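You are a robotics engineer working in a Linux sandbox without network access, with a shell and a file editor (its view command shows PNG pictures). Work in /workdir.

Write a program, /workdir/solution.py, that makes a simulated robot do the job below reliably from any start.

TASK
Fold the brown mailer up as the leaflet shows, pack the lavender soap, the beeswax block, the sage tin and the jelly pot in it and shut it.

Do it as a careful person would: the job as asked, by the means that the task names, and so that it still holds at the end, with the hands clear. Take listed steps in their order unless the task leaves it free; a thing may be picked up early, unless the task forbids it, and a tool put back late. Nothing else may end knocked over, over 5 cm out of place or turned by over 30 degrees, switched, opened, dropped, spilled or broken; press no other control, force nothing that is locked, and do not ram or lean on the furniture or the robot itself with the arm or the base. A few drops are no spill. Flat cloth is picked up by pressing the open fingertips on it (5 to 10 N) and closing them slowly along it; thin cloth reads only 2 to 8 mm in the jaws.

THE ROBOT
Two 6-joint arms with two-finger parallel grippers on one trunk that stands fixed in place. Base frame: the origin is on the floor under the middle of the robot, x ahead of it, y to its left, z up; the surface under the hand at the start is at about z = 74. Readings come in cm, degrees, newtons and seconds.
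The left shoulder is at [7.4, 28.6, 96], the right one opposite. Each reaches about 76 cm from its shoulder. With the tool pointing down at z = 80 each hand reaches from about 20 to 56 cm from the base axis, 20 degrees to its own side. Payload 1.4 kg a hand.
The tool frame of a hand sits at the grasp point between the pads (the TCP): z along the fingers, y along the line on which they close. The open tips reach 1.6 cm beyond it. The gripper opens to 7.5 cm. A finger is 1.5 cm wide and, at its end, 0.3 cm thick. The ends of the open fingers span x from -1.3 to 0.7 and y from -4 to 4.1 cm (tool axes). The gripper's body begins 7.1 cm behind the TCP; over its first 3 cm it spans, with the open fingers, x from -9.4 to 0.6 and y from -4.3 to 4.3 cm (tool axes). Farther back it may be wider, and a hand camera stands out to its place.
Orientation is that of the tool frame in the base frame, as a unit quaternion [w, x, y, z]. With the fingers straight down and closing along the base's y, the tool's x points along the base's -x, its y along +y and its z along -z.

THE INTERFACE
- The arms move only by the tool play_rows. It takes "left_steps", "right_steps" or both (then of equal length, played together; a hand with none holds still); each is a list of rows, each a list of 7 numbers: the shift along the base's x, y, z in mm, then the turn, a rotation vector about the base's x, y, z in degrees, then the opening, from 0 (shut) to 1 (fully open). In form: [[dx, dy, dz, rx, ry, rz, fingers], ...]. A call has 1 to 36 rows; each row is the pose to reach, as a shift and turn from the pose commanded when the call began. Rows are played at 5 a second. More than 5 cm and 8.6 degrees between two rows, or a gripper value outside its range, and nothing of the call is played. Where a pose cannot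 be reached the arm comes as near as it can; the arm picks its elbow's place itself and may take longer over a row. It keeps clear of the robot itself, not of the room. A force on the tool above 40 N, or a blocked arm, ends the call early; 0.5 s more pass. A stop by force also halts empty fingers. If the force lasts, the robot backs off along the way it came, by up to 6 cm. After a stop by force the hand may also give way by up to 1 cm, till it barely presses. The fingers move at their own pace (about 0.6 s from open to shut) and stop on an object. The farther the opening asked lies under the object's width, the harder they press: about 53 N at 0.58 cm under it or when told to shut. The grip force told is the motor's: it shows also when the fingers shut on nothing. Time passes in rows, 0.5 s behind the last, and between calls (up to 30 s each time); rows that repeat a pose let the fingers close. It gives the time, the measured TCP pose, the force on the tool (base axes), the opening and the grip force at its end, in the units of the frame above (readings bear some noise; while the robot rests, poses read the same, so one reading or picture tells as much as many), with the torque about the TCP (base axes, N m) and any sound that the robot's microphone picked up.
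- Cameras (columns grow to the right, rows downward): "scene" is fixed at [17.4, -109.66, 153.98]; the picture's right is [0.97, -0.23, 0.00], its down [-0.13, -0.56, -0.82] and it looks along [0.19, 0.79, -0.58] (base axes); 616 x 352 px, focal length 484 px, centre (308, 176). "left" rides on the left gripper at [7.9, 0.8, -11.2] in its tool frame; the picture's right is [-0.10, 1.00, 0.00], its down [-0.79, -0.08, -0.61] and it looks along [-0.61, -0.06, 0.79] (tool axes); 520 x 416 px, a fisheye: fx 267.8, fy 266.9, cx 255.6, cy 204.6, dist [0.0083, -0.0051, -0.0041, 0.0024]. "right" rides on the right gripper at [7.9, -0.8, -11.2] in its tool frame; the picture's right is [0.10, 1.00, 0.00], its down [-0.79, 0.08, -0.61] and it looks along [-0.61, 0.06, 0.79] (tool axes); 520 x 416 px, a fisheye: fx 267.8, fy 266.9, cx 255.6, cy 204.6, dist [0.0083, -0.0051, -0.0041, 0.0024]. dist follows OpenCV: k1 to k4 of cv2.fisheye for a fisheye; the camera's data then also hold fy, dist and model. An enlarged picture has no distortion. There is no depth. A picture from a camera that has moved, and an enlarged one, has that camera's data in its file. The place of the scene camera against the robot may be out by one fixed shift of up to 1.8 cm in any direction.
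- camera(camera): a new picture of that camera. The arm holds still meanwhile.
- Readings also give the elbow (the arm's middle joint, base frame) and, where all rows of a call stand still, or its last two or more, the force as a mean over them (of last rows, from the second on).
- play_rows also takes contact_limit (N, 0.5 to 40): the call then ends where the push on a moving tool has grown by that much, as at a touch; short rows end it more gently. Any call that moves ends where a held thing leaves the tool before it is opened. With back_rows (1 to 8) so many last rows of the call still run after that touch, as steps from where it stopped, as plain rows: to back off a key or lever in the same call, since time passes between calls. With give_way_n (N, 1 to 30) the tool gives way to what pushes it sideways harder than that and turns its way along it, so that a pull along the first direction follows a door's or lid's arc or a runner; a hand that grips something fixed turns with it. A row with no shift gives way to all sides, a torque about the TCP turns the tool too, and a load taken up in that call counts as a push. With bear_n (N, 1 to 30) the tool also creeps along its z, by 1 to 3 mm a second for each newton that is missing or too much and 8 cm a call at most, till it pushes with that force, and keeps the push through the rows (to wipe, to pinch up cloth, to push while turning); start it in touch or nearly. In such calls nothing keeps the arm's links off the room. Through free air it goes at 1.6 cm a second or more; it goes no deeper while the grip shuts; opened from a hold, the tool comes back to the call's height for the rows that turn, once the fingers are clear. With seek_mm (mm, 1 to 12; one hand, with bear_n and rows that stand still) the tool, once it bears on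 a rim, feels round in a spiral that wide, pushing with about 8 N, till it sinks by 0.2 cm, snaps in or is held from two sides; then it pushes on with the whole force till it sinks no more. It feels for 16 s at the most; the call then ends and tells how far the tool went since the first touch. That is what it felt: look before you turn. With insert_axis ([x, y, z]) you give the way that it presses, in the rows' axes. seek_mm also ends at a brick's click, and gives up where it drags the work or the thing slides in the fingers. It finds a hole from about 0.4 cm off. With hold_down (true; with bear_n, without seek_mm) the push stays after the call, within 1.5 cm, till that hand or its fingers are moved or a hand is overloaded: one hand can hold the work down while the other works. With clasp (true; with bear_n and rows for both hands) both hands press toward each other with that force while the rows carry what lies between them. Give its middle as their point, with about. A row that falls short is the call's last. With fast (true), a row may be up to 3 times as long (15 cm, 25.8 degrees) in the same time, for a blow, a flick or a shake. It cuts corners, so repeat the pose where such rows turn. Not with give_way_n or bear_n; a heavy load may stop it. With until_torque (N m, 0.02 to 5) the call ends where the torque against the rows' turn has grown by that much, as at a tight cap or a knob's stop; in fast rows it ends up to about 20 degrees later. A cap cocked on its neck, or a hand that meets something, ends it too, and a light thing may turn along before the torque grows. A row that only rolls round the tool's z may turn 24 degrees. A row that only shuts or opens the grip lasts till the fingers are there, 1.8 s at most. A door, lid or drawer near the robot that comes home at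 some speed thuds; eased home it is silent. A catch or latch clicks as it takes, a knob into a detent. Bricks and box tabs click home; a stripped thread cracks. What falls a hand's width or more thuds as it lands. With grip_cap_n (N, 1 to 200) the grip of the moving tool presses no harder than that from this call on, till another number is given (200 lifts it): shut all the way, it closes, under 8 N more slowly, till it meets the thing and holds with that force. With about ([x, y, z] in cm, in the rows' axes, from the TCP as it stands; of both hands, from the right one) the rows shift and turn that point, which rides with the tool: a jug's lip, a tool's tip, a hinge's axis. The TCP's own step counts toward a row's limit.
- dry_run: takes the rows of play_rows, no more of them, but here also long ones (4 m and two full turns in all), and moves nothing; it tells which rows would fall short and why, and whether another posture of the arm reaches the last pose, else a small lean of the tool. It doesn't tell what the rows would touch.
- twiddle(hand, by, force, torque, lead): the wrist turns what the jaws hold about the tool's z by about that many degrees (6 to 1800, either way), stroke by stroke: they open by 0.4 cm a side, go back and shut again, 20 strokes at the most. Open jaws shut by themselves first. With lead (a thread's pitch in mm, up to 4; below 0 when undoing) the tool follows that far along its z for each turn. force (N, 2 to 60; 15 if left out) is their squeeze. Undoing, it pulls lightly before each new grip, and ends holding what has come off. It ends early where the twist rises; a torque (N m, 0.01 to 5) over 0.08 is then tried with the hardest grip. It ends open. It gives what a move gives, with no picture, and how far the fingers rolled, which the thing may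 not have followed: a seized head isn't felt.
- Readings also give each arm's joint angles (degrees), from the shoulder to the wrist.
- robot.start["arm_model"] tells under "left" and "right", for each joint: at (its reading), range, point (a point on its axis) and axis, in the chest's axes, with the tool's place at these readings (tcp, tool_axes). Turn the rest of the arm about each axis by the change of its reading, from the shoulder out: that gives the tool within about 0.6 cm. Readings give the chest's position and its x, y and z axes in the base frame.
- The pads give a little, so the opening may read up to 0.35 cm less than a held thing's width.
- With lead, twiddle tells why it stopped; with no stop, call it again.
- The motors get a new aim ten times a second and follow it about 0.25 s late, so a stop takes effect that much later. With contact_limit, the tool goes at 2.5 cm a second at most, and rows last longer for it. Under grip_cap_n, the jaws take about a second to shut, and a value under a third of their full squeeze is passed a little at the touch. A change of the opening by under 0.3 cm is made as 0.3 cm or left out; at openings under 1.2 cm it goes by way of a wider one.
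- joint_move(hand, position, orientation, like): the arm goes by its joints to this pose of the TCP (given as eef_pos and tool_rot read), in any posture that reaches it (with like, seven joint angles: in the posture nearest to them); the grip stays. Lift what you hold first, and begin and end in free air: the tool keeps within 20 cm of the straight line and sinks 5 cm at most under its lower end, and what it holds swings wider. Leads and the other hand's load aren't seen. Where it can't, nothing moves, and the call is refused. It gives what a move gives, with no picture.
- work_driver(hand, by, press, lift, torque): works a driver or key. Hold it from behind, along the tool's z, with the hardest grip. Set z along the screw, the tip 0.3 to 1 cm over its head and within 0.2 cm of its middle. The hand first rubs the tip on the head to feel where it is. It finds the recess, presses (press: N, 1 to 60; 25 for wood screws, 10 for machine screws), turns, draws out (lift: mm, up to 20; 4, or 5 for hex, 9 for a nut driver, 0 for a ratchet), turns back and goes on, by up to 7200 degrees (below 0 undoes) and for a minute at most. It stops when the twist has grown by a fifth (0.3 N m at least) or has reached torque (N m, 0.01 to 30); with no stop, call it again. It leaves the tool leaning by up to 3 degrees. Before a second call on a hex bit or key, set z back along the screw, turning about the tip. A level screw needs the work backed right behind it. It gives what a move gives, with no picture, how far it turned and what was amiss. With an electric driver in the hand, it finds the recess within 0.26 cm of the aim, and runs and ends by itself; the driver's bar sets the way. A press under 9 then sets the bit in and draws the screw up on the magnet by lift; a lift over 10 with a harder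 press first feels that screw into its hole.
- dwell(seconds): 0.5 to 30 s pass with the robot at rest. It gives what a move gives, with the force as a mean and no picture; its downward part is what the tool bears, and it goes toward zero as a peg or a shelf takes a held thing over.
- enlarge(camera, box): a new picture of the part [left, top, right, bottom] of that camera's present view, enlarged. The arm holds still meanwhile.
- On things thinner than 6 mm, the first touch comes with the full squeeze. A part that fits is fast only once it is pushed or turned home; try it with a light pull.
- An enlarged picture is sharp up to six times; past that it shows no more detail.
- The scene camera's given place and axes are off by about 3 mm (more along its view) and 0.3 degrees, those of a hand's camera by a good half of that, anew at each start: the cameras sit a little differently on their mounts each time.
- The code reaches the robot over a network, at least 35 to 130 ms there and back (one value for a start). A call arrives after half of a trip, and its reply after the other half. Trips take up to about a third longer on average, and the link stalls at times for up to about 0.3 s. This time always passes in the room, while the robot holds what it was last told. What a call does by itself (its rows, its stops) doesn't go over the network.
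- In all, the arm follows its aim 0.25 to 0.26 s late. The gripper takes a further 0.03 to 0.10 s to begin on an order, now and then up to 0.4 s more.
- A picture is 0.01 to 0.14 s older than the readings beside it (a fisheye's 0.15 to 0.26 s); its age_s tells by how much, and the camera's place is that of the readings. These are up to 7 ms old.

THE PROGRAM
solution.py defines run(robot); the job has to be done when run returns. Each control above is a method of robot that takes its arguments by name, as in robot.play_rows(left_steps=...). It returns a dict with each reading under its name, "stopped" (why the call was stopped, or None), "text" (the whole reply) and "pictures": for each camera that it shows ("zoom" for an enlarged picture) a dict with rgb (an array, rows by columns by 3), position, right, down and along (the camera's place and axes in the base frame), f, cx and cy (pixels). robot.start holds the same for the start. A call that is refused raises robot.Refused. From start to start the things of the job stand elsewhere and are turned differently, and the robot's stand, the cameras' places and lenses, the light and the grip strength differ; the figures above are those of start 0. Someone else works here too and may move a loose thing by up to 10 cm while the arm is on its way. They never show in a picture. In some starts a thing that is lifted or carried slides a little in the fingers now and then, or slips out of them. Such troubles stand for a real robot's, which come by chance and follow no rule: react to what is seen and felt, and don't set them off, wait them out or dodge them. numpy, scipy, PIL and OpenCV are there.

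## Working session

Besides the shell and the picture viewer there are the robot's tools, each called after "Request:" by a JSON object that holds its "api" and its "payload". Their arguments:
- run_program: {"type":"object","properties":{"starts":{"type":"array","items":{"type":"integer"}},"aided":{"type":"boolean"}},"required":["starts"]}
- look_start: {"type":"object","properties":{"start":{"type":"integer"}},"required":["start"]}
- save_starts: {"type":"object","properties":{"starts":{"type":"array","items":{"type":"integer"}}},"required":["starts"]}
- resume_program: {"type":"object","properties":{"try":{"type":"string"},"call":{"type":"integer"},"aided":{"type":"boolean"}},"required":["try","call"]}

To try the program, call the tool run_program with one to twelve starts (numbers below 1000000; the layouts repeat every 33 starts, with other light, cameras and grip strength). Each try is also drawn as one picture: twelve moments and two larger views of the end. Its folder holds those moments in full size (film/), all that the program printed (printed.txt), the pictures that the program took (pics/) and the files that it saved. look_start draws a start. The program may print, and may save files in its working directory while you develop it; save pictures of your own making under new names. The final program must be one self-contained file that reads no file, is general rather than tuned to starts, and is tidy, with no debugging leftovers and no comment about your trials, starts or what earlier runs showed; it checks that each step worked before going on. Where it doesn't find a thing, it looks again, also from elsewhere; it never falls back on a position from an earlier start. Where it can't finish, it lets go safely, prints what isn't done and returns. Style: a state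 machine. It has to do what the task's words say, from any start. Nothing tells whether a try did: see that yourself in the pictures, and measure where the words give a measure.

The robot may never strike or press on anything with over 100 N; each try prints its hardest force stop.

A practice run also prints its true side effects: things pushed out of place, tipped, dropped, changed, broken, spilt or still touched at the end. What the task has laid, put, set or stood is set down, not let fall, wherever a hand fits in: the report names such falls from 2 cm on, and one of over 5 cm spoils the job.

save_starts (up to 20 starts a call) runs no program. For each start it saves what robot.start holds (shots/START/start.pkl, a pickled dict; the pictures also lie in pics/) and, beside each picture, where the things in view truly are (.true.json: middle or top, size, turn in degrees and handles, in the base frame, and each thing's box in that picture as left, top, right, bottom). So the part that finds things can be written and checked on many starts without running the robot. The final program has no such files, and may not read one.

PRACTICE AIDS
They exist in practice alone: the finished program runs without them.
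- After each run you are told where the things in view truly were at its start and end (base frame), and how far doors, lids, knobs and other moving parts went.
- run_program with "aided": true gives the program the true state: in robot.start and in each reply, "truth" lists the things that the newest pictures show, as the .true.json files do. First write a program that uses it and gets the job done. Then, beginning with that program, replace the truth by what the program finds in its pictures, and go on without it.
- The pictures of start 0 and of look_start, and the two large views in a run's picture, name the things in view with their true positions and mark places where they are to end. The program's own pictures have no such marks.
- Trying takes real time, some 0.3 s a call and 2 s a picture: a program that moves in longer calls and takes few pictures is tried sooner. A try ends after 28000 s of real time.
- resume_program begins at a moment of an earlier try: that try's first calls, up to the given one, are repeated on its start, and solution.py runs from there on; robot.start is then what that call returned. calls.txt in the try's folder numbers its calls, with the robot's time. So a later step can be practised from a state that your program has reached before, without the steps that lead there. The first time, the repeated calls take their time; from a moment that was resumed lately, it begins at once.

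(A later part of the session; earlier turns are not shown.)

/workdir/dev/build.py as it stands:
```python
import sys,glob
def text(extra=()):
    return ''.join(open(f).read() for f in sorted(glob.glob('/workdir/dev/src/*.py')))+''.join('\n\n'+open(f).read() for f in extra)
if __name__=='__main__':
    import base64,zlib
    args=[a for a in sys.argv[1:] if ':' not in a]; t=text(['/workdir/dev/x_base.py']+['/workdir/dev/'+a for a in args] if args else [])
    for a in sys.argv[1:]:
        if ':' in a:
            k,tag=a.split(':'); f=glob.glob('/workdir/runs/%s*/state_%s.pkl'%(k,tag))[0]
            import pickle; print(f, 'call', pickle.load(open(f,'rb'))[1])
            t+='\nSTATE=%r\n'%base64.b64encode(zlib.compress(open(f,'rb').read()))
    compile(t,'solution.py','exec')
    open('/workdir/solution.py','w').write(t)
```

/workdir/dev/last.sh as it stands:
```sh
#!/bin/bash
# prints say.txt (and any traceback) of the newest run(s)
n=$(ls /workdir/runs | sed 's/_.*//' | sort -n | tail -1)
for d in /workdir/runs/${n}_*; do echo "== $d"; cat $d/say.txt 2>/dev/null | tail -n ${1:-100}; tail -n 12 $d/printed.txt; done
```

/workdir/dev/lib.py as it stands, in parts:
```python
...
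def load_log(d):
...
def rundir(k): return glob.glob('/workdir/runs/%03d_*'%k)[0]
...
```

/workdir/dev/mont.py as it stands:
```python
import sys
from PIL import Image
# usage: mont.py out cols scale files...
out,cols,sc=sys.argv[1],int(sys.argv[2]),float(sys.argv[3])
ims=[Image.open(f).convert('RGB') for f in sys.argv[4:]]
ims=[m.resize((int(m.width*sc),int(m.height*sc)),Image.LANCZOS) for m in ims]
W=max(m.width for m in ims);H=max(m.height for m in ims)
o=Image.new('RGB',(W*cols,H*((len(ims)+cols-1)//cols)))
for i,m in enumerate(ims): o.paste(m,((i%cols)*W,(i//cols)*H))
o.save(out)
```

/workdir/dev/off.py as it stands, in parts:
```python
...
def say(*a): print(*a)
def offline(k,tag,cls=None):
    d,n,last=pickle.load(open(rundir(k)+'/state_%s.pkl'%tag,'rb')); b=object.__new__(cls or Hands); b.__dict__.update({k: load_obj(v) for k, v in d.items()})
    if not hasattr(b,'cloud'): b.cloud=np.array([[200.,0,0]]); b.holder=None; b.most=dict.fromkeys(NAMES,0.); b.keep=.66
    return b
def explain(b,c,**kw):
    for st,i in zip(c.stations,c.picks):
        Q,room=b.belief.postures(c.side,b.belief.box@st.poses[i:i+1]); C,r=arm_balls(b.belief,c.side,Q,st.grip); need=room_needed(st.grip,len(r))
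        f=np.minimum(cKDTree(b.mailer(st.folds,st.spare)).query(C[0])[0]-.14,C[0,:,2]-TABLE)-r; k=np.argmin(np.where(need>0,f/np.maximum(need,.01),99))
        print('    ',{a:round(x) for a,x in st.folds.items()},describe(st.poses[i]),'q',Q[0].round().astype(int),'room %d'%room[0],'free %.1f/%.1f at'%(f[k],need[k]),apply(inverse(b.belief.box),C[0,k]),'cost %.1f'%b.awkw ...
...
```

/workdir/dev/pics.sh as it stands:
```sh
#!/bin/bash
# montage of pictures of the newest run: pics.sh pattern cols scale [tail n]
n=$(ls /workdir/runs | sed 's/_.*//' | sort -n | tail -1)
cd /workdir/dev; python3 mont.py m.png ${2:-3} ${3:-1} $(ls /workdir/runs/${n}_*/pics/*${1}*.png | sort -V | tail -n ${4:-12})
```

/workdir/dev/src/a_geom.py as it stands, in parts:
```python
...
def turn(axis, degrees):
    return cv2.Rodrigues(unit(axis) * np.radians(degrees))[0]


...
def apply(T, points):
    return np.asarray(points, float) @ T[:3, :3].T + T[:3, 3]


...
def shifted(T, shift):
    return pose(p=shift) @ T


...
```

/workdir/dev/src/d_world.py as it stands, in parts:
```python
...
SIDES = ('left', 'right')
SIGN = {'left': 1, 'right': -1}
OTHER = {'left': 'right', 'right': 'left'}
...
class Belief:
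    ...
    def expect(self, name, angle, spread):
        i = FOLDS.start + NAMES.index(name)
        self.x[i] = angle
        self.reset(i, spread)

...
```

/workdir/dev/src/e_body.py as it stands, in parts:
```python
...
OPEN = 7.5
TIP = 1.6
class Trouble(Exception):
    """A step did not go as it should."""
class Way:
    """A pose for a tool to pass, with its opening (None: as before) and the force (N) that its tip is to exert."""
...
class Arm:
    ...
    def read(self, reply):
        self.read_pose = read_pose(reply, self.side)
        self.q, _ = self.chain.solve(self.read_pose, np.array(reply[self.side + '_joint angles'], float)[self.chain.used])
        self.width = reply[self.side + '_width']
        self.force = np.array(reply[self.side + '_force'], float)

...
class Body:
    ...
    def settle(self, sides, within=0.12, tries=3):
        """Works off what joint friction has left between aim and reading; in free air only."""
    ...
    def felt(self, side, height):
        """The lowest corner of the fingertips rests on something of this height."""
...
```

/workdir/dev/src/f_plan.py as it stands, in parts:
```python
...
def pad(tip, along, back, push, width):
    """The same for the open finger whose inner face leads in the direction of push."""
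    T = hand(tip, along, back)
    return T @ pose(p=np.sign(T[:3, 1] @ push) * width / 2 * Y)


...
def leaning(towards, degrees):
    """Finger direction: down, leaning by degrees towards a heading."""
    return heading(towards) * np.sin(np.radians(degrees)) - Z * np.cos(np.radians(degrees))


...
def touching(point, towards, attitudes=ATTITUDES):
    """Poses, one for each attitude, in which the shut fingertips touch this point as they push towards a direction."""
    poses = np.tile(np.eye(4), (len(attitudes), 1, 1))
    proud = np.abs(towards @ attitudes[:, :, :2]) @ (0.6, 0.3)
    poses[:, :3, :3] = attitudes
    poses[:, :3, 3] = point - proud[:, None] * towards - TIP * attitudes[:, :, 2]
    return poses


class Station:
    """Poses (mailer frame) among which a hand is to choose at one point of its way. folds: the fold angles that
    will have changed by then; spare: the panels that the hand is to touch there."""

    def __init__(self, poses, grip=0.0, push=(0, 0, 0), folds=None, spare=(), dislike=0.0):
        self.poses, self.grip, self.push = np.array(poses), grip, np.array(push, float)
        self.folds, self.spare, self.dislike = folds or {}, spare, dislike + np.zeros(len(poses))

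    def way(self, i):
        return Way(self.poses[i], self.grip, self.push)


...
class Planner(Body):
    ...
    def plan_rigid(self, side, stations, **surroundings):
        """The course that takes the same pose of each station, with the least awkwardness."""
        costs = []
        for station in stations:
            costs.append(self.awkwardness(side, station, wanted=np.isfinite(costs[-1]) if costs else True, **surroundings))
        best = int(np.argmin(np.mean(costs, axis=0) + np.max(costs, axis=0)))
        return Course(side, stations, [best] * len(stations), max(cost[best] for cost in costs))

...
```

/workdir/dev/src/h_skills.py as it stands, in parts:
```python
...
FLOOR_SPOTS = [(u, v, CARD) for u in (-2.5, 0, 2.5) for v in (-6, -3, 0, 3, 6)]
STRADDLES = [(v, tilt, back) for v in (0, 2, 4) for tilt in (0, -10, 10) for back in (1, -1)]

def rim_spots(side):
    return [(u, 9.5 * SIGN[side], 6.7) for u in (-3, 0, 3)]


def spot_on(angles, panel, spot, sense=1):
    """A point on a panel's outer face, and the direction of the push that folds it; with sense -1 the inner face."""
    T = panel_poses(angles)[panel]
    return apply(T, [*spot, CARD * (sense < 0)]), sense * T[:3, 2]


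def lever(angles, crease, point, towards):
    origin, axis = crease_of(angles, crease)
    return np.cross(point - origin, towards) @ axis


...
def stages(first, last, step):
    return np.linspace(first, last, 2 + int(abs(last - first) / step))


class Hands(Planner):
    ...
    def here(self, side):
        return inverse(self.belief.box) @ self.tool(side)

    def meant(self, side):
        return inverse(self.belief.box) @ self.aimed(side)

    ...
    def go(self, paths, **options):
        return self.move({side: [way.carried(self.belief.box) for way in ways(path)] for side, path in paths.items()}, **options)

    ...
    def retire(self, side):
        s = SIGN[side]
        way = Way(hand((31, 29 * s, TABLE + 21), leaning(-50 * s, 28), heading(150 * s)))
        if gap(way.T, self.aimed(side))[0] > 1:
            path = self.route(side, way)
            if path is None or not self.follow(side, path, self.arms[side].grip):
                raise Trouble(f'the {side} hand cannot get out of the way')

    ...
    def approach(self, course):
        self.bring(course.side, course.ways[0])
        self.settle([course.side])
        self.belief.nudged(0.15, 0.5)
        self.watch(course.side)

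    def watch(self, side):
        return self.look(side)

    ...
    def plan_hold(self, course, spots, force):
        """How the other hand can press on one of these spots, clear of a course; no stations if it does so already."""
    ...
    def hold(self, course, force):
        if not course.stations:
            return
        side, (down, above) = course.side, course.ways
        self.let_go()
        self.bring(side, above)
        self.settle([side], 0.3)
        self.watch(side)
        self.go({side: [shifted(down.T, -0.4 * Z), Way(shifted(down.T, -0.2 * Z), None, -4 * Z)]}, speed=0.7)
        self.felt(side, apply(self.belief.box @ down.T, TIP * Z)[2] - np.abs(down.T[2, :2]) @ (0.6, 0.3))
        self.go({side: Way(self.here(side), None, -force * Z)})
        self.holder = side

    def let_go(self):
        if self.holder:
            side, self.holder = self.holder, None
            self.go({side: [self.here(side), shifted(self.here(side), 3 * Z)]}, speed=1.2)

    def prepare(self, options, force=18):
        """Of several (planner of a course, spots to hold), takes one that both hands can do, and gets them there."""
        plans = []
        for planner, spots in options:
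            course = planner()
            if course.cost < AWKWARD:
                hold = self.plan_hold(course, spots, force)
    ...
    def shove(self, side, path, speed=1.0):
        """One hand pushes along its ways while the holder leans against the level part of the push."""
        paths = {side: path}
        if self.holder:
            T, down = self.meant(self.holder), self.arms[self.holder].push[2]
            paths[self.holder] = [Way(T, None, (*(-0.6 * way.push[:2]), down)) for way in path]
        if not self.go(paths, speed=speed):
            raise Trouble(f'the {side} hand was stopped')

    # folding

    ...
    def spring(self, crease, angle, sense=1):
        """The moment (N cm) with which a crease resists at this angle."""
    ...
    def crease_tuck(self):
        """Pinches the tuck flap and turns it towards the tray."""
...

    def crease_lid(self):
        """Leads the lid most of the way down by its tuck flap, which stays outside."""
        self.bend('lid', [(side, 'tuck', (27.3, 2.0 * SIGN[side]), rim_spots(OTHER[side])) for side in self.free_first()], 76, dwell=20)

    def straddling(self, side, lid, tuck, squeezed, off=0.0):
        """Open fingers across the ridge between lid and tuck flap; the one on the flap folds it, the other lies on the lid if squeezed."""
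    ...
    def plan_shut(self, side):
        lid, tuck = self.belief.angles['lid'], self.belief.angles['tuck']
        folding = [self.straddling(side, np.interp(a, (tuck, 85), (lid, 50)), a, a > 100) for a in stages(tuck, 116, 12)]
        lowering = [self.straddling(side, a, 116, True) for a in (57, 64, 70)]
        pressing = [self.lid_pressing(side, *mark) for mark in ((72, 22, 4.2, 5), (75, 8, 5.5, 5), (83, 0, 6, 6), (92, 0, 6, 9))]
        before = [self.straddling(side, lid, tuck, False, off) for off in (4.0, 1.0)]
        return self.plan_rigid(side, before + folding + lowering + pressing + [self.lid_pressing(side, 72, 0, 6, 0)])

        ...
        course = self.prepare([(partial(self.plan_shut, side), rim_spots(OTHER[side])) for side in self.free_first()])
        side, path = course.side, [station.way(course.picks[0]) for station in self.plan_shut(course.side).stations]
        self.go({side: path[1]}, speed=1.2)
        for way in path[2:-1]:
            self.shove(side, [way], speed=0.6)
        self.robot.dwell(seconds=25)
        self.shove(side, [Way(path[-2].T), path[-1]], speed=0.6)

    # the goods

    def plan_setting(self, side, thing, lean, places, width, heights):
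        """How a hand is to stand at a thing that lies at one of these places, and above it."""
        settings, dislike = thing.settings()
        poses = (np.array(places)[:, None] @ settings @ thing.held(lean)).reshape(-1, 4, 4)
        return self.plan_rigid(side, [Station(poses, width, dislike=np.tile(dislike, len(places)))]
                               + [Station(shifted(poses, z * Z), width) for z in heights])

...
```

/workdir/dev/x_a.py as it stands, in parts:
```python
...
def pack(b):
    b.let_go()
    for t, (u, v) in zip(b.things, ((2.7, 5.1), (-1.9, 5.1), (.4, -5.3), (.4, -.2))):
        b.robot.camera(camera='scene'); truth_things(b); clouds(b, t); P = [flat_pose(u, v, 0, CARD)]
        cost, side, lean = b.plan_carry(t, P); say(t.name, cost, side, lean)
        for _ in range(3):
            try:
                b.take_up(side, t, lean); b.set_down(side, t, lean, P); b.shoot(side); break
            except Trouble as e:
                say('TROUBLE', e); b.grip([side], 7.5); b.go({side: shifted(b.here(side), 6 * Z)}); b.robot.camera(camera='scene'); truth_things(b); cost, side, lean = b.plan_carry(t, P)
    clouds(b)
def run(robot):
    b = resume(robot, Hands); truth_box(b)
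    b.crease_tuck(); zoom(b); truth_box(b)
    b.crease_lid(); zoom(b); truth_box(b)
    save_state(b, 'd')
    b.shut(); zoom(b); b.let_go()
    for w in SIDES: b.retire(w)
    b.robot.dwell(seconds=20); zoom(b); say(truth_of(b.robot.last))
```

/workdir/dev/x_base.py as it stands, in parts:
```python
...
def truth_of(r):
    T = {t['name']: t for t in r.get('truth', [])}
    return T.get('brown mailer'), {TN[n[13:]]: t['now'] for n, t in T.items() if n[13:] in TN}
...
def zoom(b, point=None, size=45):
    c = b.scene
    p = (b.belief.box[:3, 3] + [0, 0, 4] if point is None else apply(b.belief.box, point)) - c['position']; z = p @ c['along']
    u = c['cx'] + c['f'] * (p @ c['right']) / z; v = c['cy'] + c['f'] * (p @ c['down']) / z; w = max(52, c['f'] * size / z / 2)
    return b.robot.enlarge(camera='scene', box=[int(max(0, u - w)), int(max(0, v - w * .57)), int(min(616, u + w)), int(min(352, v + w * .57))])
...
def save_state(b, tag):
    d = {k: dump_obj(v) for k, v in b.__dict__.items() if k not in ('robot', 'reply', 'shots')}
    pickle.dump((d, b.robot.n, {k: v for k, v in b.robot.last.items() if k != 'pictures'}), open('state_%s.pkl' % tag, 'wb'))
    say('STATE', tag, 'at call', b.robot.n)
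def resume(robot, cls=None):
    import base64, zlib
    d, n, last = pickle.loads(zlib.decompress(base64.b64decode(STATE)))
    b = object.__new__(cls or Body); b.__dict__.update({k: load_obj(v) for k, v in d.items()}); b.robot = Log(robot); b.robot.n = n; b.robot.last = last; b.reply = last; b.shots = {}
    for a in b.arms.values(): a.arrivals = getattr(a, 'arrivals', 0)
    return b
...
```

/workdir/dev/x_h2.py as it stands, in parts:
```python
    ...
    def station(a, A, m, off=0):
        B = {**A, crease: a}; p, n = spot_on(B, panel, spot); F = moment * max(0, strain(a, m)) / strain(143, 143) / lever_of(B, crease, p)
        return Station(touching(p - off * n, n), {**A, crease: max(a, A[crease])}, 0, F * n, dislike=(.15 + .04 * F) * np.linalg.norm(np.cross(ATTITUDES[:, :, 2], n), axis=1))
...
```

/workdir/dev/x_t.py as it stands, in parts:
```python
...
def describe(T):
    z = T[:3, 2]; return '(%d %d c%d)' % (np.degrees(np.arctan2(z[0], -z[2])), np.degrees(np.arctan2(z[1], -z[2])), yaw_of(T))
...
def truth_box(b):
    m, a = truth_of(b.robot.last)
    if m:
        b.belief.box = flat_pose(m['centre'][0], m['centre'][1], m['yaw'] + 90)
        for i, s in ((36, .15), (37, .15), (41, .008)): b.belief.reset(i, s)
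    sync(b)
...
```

Request:
{"api": "resume_program", "payload": {"try": "065_start15", "call": 540, "aided": true}}

```text
start 15: the program ran to its end; ended at 1330 s after 63 calls; force stops 0; side effects: none; picture: runs/066_start15/film.png
truly, at the start (base frame, cm): brown mailer middle [34.4, 0.3, 74.1], turned -90.0 degrees; lavender soap middle [55.4, -23.8, 75.2], turned -66.0 degrees; brown mailer inside top [34.8, 0.3, 74.3], turned -90.0 degrees; beeswax block middle [42.8, 37.0, 75.0], turned -31.0 degrees; sage tin middle [64.9, 20.8, 75.2], turned 13.0 degrees; jelly pot middle [63.5, -21.9, 75.9], turned -15.0 degrees; brown mailer left outer wall middle [34.3, 13.3, 74.1], turned to 0.0 degrees (shut 90.0, open 0.0); brown mailer right outer wall middle [34.5, -12.7, 74.1], turned to 0.0 degrees (shut 90.0, open 0.0); brown mailer left wall top middle [34.3, 16.8, 74.1], turned to 0.0 degrees (shut 90.0, open 0.0); brown mailer left front ear middle [25.2, 12.5, 74.1], turned to -0.0 degrees (shut 90.0, open 0.0); brown mailer right wall top middle [34.5, -16.1, 74.1], turned to 0.0 degrees (shut 90.0, open 0.0); brown mailer right front ear middle [25.3, -12.0, 74.1], turned to -0.0 degrees (shut 90.0, open 0.0); brown mailer left inner wall middle [34.3, 20.3, 74.1], turned to 0.0 degrees (shut 90.0, open 0.0); brown mailer right inner wall middle [34.6, -19.6, 74.1], turned to 0.0 degrees (shut 90.0, open 0.0); brown mailer right back ear middle [43.7, -11.8, 74.1], turned to 0.0 degrees (shut 90.0, open 0.0); brown mailer front wall middle [25.1, 0.3, 74.1], turned to 0.0 degrees (shut 90.0, open 0.0)
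truly, at the end (base frame, cm): brown mailer middle [48.9, 1.3, 74.1], turned -62.0 degrees; lavender soap middle [55.4, -23.8, 75.2], turned -66.0 degrees; brown mailer inside top [49.3, 1.5, 74.3], turned -62.0 degrees; beeswax block middle [42.8, 37.0, 75.0], turned -31.0 degrees; sage tin middle [64.9, 20.8, 75.2], turned 13.0 degrees; jelly pot middle [64.5, -22.3, 75.9], turned -22.0 degrees; brown mailer left lid wing middle [45.5, 8.9, 84.0], turned to 97.4 degrees (shut 90.0, open 0.0); brown mailer left wall top middle [44.4, 9.6, 80.5], turned to 86.5 degrees (shut 90.0, open 0.0); brown mailer left outer wall middle [44.2, 9.9, 77.3], turned to 89.6 degrees (shut 90.0, open 0.0); brown mailer left inner wall middle [44.6, 9.3, 77.4], turned to 92.8 degrees (shut 90.0, open 0.0); brown mailer tuck flap middle [45.6, -0.5, 90.5], turned to 44.3 degrees (shut 90.0, open 0.0); brown mailer right lid wing middle [53.4, -5.8, 84.0], turned to 98.5 degrees (shut 90.0, open 0.0); brown mailer right wall top middle [53.4, -7.1, 80.5], turned to 85.9 degrees (shut 90.0, open 0.0); brown mailer front wall middle [43.5, -1.7, 77.3], turned to 89.6 degrees (shut 90.0, open 0.0); brown mailer lid middle [51.1, 2.5, 85.3], turned to 36.1 degrees (shut 90.0, open 0.0); brown mailer right outer wall middle [53.6, -7.4, 77.3], turned to 89.6 degrees (shut 90.0, open 0.0)
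truly, parts that move: brown mailer left outer wall turns from 90 (shut) to 0 (open) degrees: 0 at the start, 0 to 89.6 on the way, 89.6 at the end; brown mailer right outer wall turns from 90 (shut) to 0 (open) degrees: 0 at the start, 0 to 90 on the way, 89.6 at the end; brown mailer left wall top turns from 90 (shut) to 0 (open) degrees: 0 at the start, 0 to 86.6 on the way, 86.5 at the end; brown mailer left front ear turns from 90 (shut) to 0 (open) degrees: -0 at the start, -0 to 89.5 on the way, 89.5 at the end; brown mailer right wall top turns from 90 (shut) to 0 (open) degrees: 0 at the start, 0 to 85.9 on the way, 85.9 at the end; brown mailer right front ear turns from 90 (shut) to 0 (open) degrees: -0 at the start, -0 to 89.5 on the way, 89.5 at the end; brown mailer left inner wall turns from 90 (shut) to 0 (open) degrees: 0 at the start, 0 to 92.8 on the way, 92.8 at the end; brown mailer right inner wall turns from 90 (shut) to 0 (open) degrees: 0 at the start, 0 to 93.5 on the way, 93.5 at the end
```

```bash
cd /workdir/dev; ./last.sh 200 | grep -v -E '^#[0-9]+ (hold|let_go|take_up|set_down|grip<take|grip<set|withdraw)' | cut -c1-170; ./pics.sh zoom 2 0.9 4
```

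```text
== /workdir/runs/066_start15
   plan plan_twist<plan_tuck<c r 0.5 0s (0 50 c-90) (49 61 c-47) [ 6.3 -7.2 23.5]
   plan plan_hold<crease_tuck< l 0.3 1s (0 -20 c-121) (0 -20 c-121) [0.  9.5 6.9]
#542 TRAVEL left True wingL 98
   #543 look l 0.55 [44.   0.2] 6.0 
   #547 look r 0.73 [44.1  0.2] 5.9 
#548 twist<seize<crease_tuc r[7.1 -3.7 21.3] lag[-0.2 -0. -0.6] F[0 0 1] w3.1 | 
#552 grip<seize<crease_tuck r[7. -3.8 21.2] lag[0. 0.1 -0.5] F[-5 1 1] w0.2 | 
#553 twist<crease_tuck<run r[6.8 -3.9 18.8] lag[-0.1 0.1 -0.1] F[-2 -1 3] w0.2 | tuck 90 lid -9 back 86
#555 twist<crease_tuck<run r[5.7 -3.7 20.5] lag[-0.6 -0.1 -0.6] F[0 -2 0] w0.2 | tuck 54 lid -3 back 88
#556 grip<release<crease_tu r[5.3 -3.8 20.] lag[-0.2 0. -0.2] F[0 0 -1] w2.0 | 
   plan plan_push<bend<crease_ r 0.2 0s (29 0 c135) (29 0 c135) [ 3.7 -2.  25.2]
   #563 look r 0.67 [44.   0.5] 7.0 
#564 bend<crease_lid<run r[5.8 -1.8 22.] lag[0. -0.1 -0.3] F[0 0 1] w0.0 | 
#565 bend<crease_lid r[-7.8 -2.2 7.4] lag[-0.1 0.3 0.1] F[-1 -2 2] w0.0 | tuck 66 lid 74
#567 bend<crease_lid r[-3.6 -1.9 17.7] lag[-0. -0.1 0.2] F[1 -1 -1] w0.0 | tuck 53 lid 45 back 91
   #569 look r 0.92 [44.   0.3] 6.9 lid 48~1(45)
STATE d at call 570
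   plan plan_shut<shut<run r 0.0 0s (5 10 c-89) (0 10 c-90) [-4.  -4.  18.5]
   plan plan_hold<shut<run l 1.2 1s (-5 -29 c-163) (-5 -29 c-163) [-3.   9.5  7. ]
   plan plan_shut<shut<run l 0.0 0s (5 -10 c89) (0 -10 c90) [-4.   4.  18.5]
   plan plan_hold<shut<run r 1.3 1s (5 29 c161) (5 29 c161) [-3.  -9.5  6.9]
   #573 look l 0.63 [44.   0.3] 7.1 
   #580 look r 0.52 [44.2  0.2] 7.2 
   plan plan_shut<shut<run<<mo r 0.0 0s (5 10 c-89) (0 10 c-90) [-4.1 -4.  18.4]
#581 shut<run<<module> r[-3.5 -3.8 15.7] lag[-0.1 -0.2 -0.2] F[0 0 0] w4.8 | 
#582 shut<run r[-3. -3.7 14.7] lag[-0.4 -0.3 -0.2] F[1 0 2] w4.8 | 
#583 shut<run r[-1.5 -3.7 14.1] lag[-1.7 -0.4 -0.5] F[0 0 1] w5.4 | BOX 45.6 0.8 10 t0 lid 50
#584 shut<run r[-0.3 -3.6 13.2] lag[-2.6 -0.4 -0.5] F[0 0 1] w5.7 | BOX 47.1 1.2 12 t0 lid 54
#585 shut<run r[1.2 -3.6 12.6] lag[-3.8 -0.5 -0.7] F[-1 -2 2] w6.0 | BOX 48.6 1.6 14 t0 lid 57
#586 shut<run r[1.8 -4. 11.7] lag[-4.1 -0.1 0.1] F[2 2 1] w5.7 | BOX 49.7 1.6 17 t0 lid 62
#587 shut<run r[1. -4.2 12.1] lag[-3.8 0.1 -0.5] F[3 2 -1] w4.0 | BOX 50.0 1.6 18 t0 lid 59
#588 shut<run r[0.5 -4.3 11.8] lag[-3. 0.2 -0.4] F[3 2 1] w3.4 | 
#589 shut<run r[-1. -4.5 10.8] lag[-2.1 0.5 -0.5] F[2 2 1] w3.4 | lid 63
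#590 shut<run r[-1.9 -4.6 9.7] lag[-1.6 0.6 -0.4] F[1 2 0] w3.4 | tuck 55 lid 65
#591 shut<run r[-2.2 -4.5 9.1] lag[-1.5 0.5 -0.9] F[-1 0 2] w3.4 | 
#592 shut<run r[-6.9 -5. 6.2] lag[2.7 1. 2.] F[-3 -2 1] w4.0 | BOX 50.4 1.9 17 t0 tuck 53 lid 44
#593 shut<run r[-7.1 -4.7 6.8] lag[2. 0.7 1.3] F[-2 -2 1] w5.5 | 
#594 shut<run r[-7.1 -4.6 6.1] lag[1.5 0.6 1.3] F[-3 -2 -1] w5.8 | BOX 51.3 2.2 16 t0
#595 shut<run r[-6.9 -4.6 4.2] lag[1.3 0.6 1.9] F[0 1 1] w5.8 | 
#597 shut<run r[-5.5 -3.9 8.5] lag[0.3 -0.1 0.5] F[0 1 -2] w5.8 | BOX 50.4 2.2 17 t1 tuck 45 lid 34
#601 TRAVEL right True BOX 48.9 1.3 28 t0
({'name': 'brown mailer', 'centre': [48.9, 1.3, 74.1], 'size': [19.6, 12.3, 0.3], 'yaw': -62.0, 'tilt': 0, 'foot_top_z': [74.0, 74.3]}, {'wingL': 97.4, 'topL': 86.5, 'out
```

```bash
cd /workdir/dev; ./last.sh 200 | grep -E '^#[0-9]+ (hold|let_go)' | cut -c1-170; ./pics.sh left 3 0.8 3; python3 - <<'EOF'
from lib import *
L=load_log(rundir(66))
for e in L:
    if 'left_eef_pos' in e['r'] and 570<=e['n']<=590: print(e['n'],e['name'],e['r']['left_eef_pos'],e['r']['left_force'])
EOF
```

```text
#541 let_go<hold l[-3.2 -3. 3.1] lag[-0.3 0.1 -0.] F[0 0 -1] w0.0 | BOX 44.0 0.2 6 t0 front 90 innerR 93 wingR 99 topR 86 outerR 90 back 89 frontearL 90 innerL 93 topL 86
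#544 hold<crease_tuck l[-0.3 9.7 6.5] lag[0.3 -0.2 0.2] F[0 0 1] w0.0 | frontearR 90
#545 hold<crease_tuck l[-0.5 9.9 6.3] lag[0.4 -0.3 0.6] F[0 0 14] w0.0 | 
#571 let_go<hold l[-0.5 9.9 8.9] lag[-0. -0. 0.2] F[0 0 -2] w0.0 | 
#574 hold<shut l[-3. 9.8 6.5] lag[0.1 -0.3 0.3] F[0 0 0] w0.0 | 
#575 hold<shut l[-5.1 13.9 1.9] lag[2.3 -4.3 5.] F[-1 0 1] w0.0 | 
#599 let_go<run<<module> l[-6. 14.4 4.3] lag[-0.1 0.1 0.] F[1 -1 -2] w0.0 | 
571 play_rows [41.98, 10.21, 84.91] [-0.1, 0.4, -1.6]
572 play_rows [39.45, 9.86, 85.6] [-1.9, -0.3, 0.1]
574 play_rows [39.61, 9.86, 82.55] [0.2, -0.1, 0.5]
575 play_rows [37.09, 13.45, 77.45] [-0.9, 0.3, 0.9]
576 play_rows [37.03, 13.62, 77.34] [-0.8, 0.6, 1.4]
577 play_rows [37.03, 13.62, 77.34] [-0.9, 0.4, 1.9]
578 play_rows [37.03, 13.62, 77.34] [-0.6, 0.0, 1.8]
579 play_rows [37.03, 13.62, 77.34] [-0.8, -0.1, 1.4]
581 play_rows [37.03, 13.62, 77.34] [-1.1, 0.5, 0.5]
582 play_rows [36.84, 13.63, 77.37] [-0.3, -0.4, 0.8]
583 play_rows [36.05, 13.75, 77.34] [-0.9, 0.3, 0.8]
584 play_rows [35.23, 13.92, 77.26] [-0.2, 0.9, 1.7]
585 play_rows [34.54, 13.92, 77.31] [0.7, 0.3, 1.1]
586 play_rows [34.25, 13.92, 77.3] [0.2, 0.0, 1.5]
587 play_rows [34.11, 13.97, 77.21] [-1.1, -0.5, 1.6]
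588 play_rows [34.13, 13.98, 77.22] [-0.1, 0.1, 0.9]
589 play_rows [34.14, 13.98, 77.21] [-0.3, -0.2, 1.3]
590 play_rows [34.15, 13.98, 77.21] [-0.5, -0.3, -0.1]
```

View /workdir/dev/m.png

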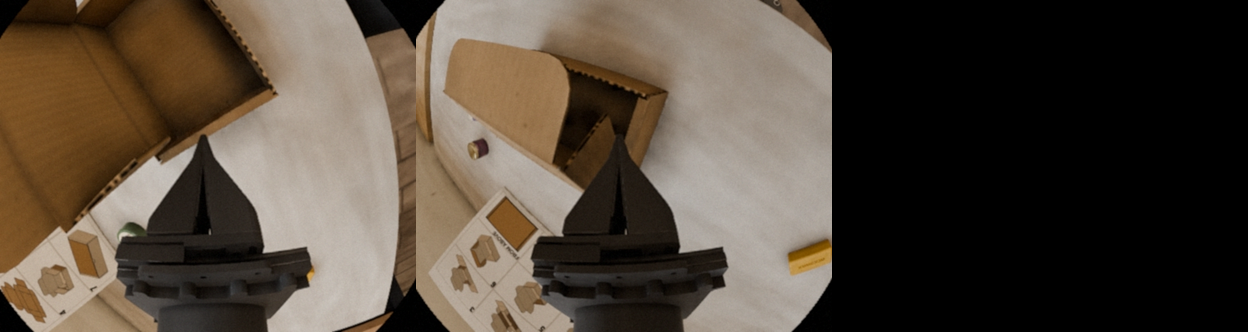

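```bash
cd /workdir/dev; python3 - <<'EOF'
p='src/f_plan.py'; s=open(p).read()
old=s[s.index("    proud = np.abs(towards @ attitudes[:, :, :2])"):s.index("class Station")]
new='''    slopes = towards @ attitudes[:, :, :2]
    corner = np.einsum('nij,nj->ni', attitudes[:, :, :2], np.clip(8 * slopes, -1, 1) * (0.6, 0.3))
    poses[:, :3, :3] = attitudes
    poses[:, :3, 3] = point - corner - TIP * attitudes[:, :, 2]
    return poses


'''
s=s.replace(old,new); open(p,'w').write(s)
p='src/h_skills.py'; s=open(p).read()
old=s[s.index("        self.settle([side], 0.3)\n        self.watch(side)"):s.index("    def let_go")]
new='''        self.watch(side)
        height = apply(down.T, TIP * Z)[2] - np.abs(down.T[2, :2]) @ (0.6, 0.3)
        self.go({side: shifted(down.T, 0.7 * Z)}, speed=1.0)
        self.settle([side], 0.15, 2)
        self.go({side: [shifted(down.T, -0.4 * Z), Way(shifted(down.T, -0.2 * Z), None, -4 * Z)]}, speed=0.7)
        self.felt(side, self.belief.box[2, 3] + height)
        self.go({side: Way(self.here(side), None, -force * Z)})
        self.holder = side
        self.check_hold()

    def check_hold(self):
        side = self.holder
        if side and self.meant(side)[2, 3] - self.here(side)[2, 3] > 1.5:
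            self.let_go()
            raise Trouble(f'the {side} hand slid off the mailer')

'''
s=s.replace(old,new)
s=s.replace("""            raise Trouble(f'the {side} hand was stopped')
""","""            raise Trouble(f'the {side} hand was stopped')
        self.check_hold()
""")
s=s.replace("9.5 * SIGN[side], 6.7) for u in (-3, 0, 3)]","9.4 * SIGN[side], 6.6) for u in (-3, -1, 1, 3)]")
s=s.replace("for v in (0, 2, 4) for tilt in (0, -10, 10)","for v in (-1, 1) for tilt in (0, -10, -20)")
open(p,'w').write(s)
s=open('x_a.py').read()
s=s.replace("""    b.crease_tuck(); zoom(b); truth_box(b)
    b.crease_lid(); zoom(b); truth_box(b)
    save_state(b, 'd')
""","    b.let_go()\n")
open('x_a.py','w').write(s)
EOF
cat > t.py <<'EOF'
from off import *
b=offline(66,'d'); b.holder=None
for side in SIDES:
    c=b.plan_shut(side); h=b.plan_hold(c,rim_spots(OTHER[side]),18)
    explain(b,h)
EOF
python3 t.py
```

```text
   plan plan_shut<<module> l 0.0 0s (5 -20 c88) (0 -20 c90) [-4.   1.  18.5]
   plan plan_hold<<module> r 1.1 1s (-5 29 c163) (-5 29 c163) [-1.4 -9.   6.9]
     {} (-5 29 c163) q [15 49 78 50 60 29] room 37 free 1.3/0.8 at [ -0.2 -11.2  12.4] cost 0.9
     {} (-5 29 c163) q [15 47 75 55 60 29] room 32 free 0.7/0.4 at [ -1.1 -10.1  12.8] cost 0.0
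   plan plan_shut<<module> r 0.0 0s (5 20 c-88) (0 20 c-90) [-4.  -1.  18.5]
   plan plan_hold<<module> l 1.1 1s (-5 -29 c-163) (-5 -29 c-163) [-1.4  9.   6.9]
     {} (-5 -29 c-163) q [ 14  37 101  31  60  43] room 56 free 1.3/0.8 at [-0.2 11.2 12.4] cost 0.9
     {} (-5 -29 c-163) q [14 33 99 37 60 43] room 50 free 0.7/0.4 at [-1.1 10.1 12.8] cost 0.0
```

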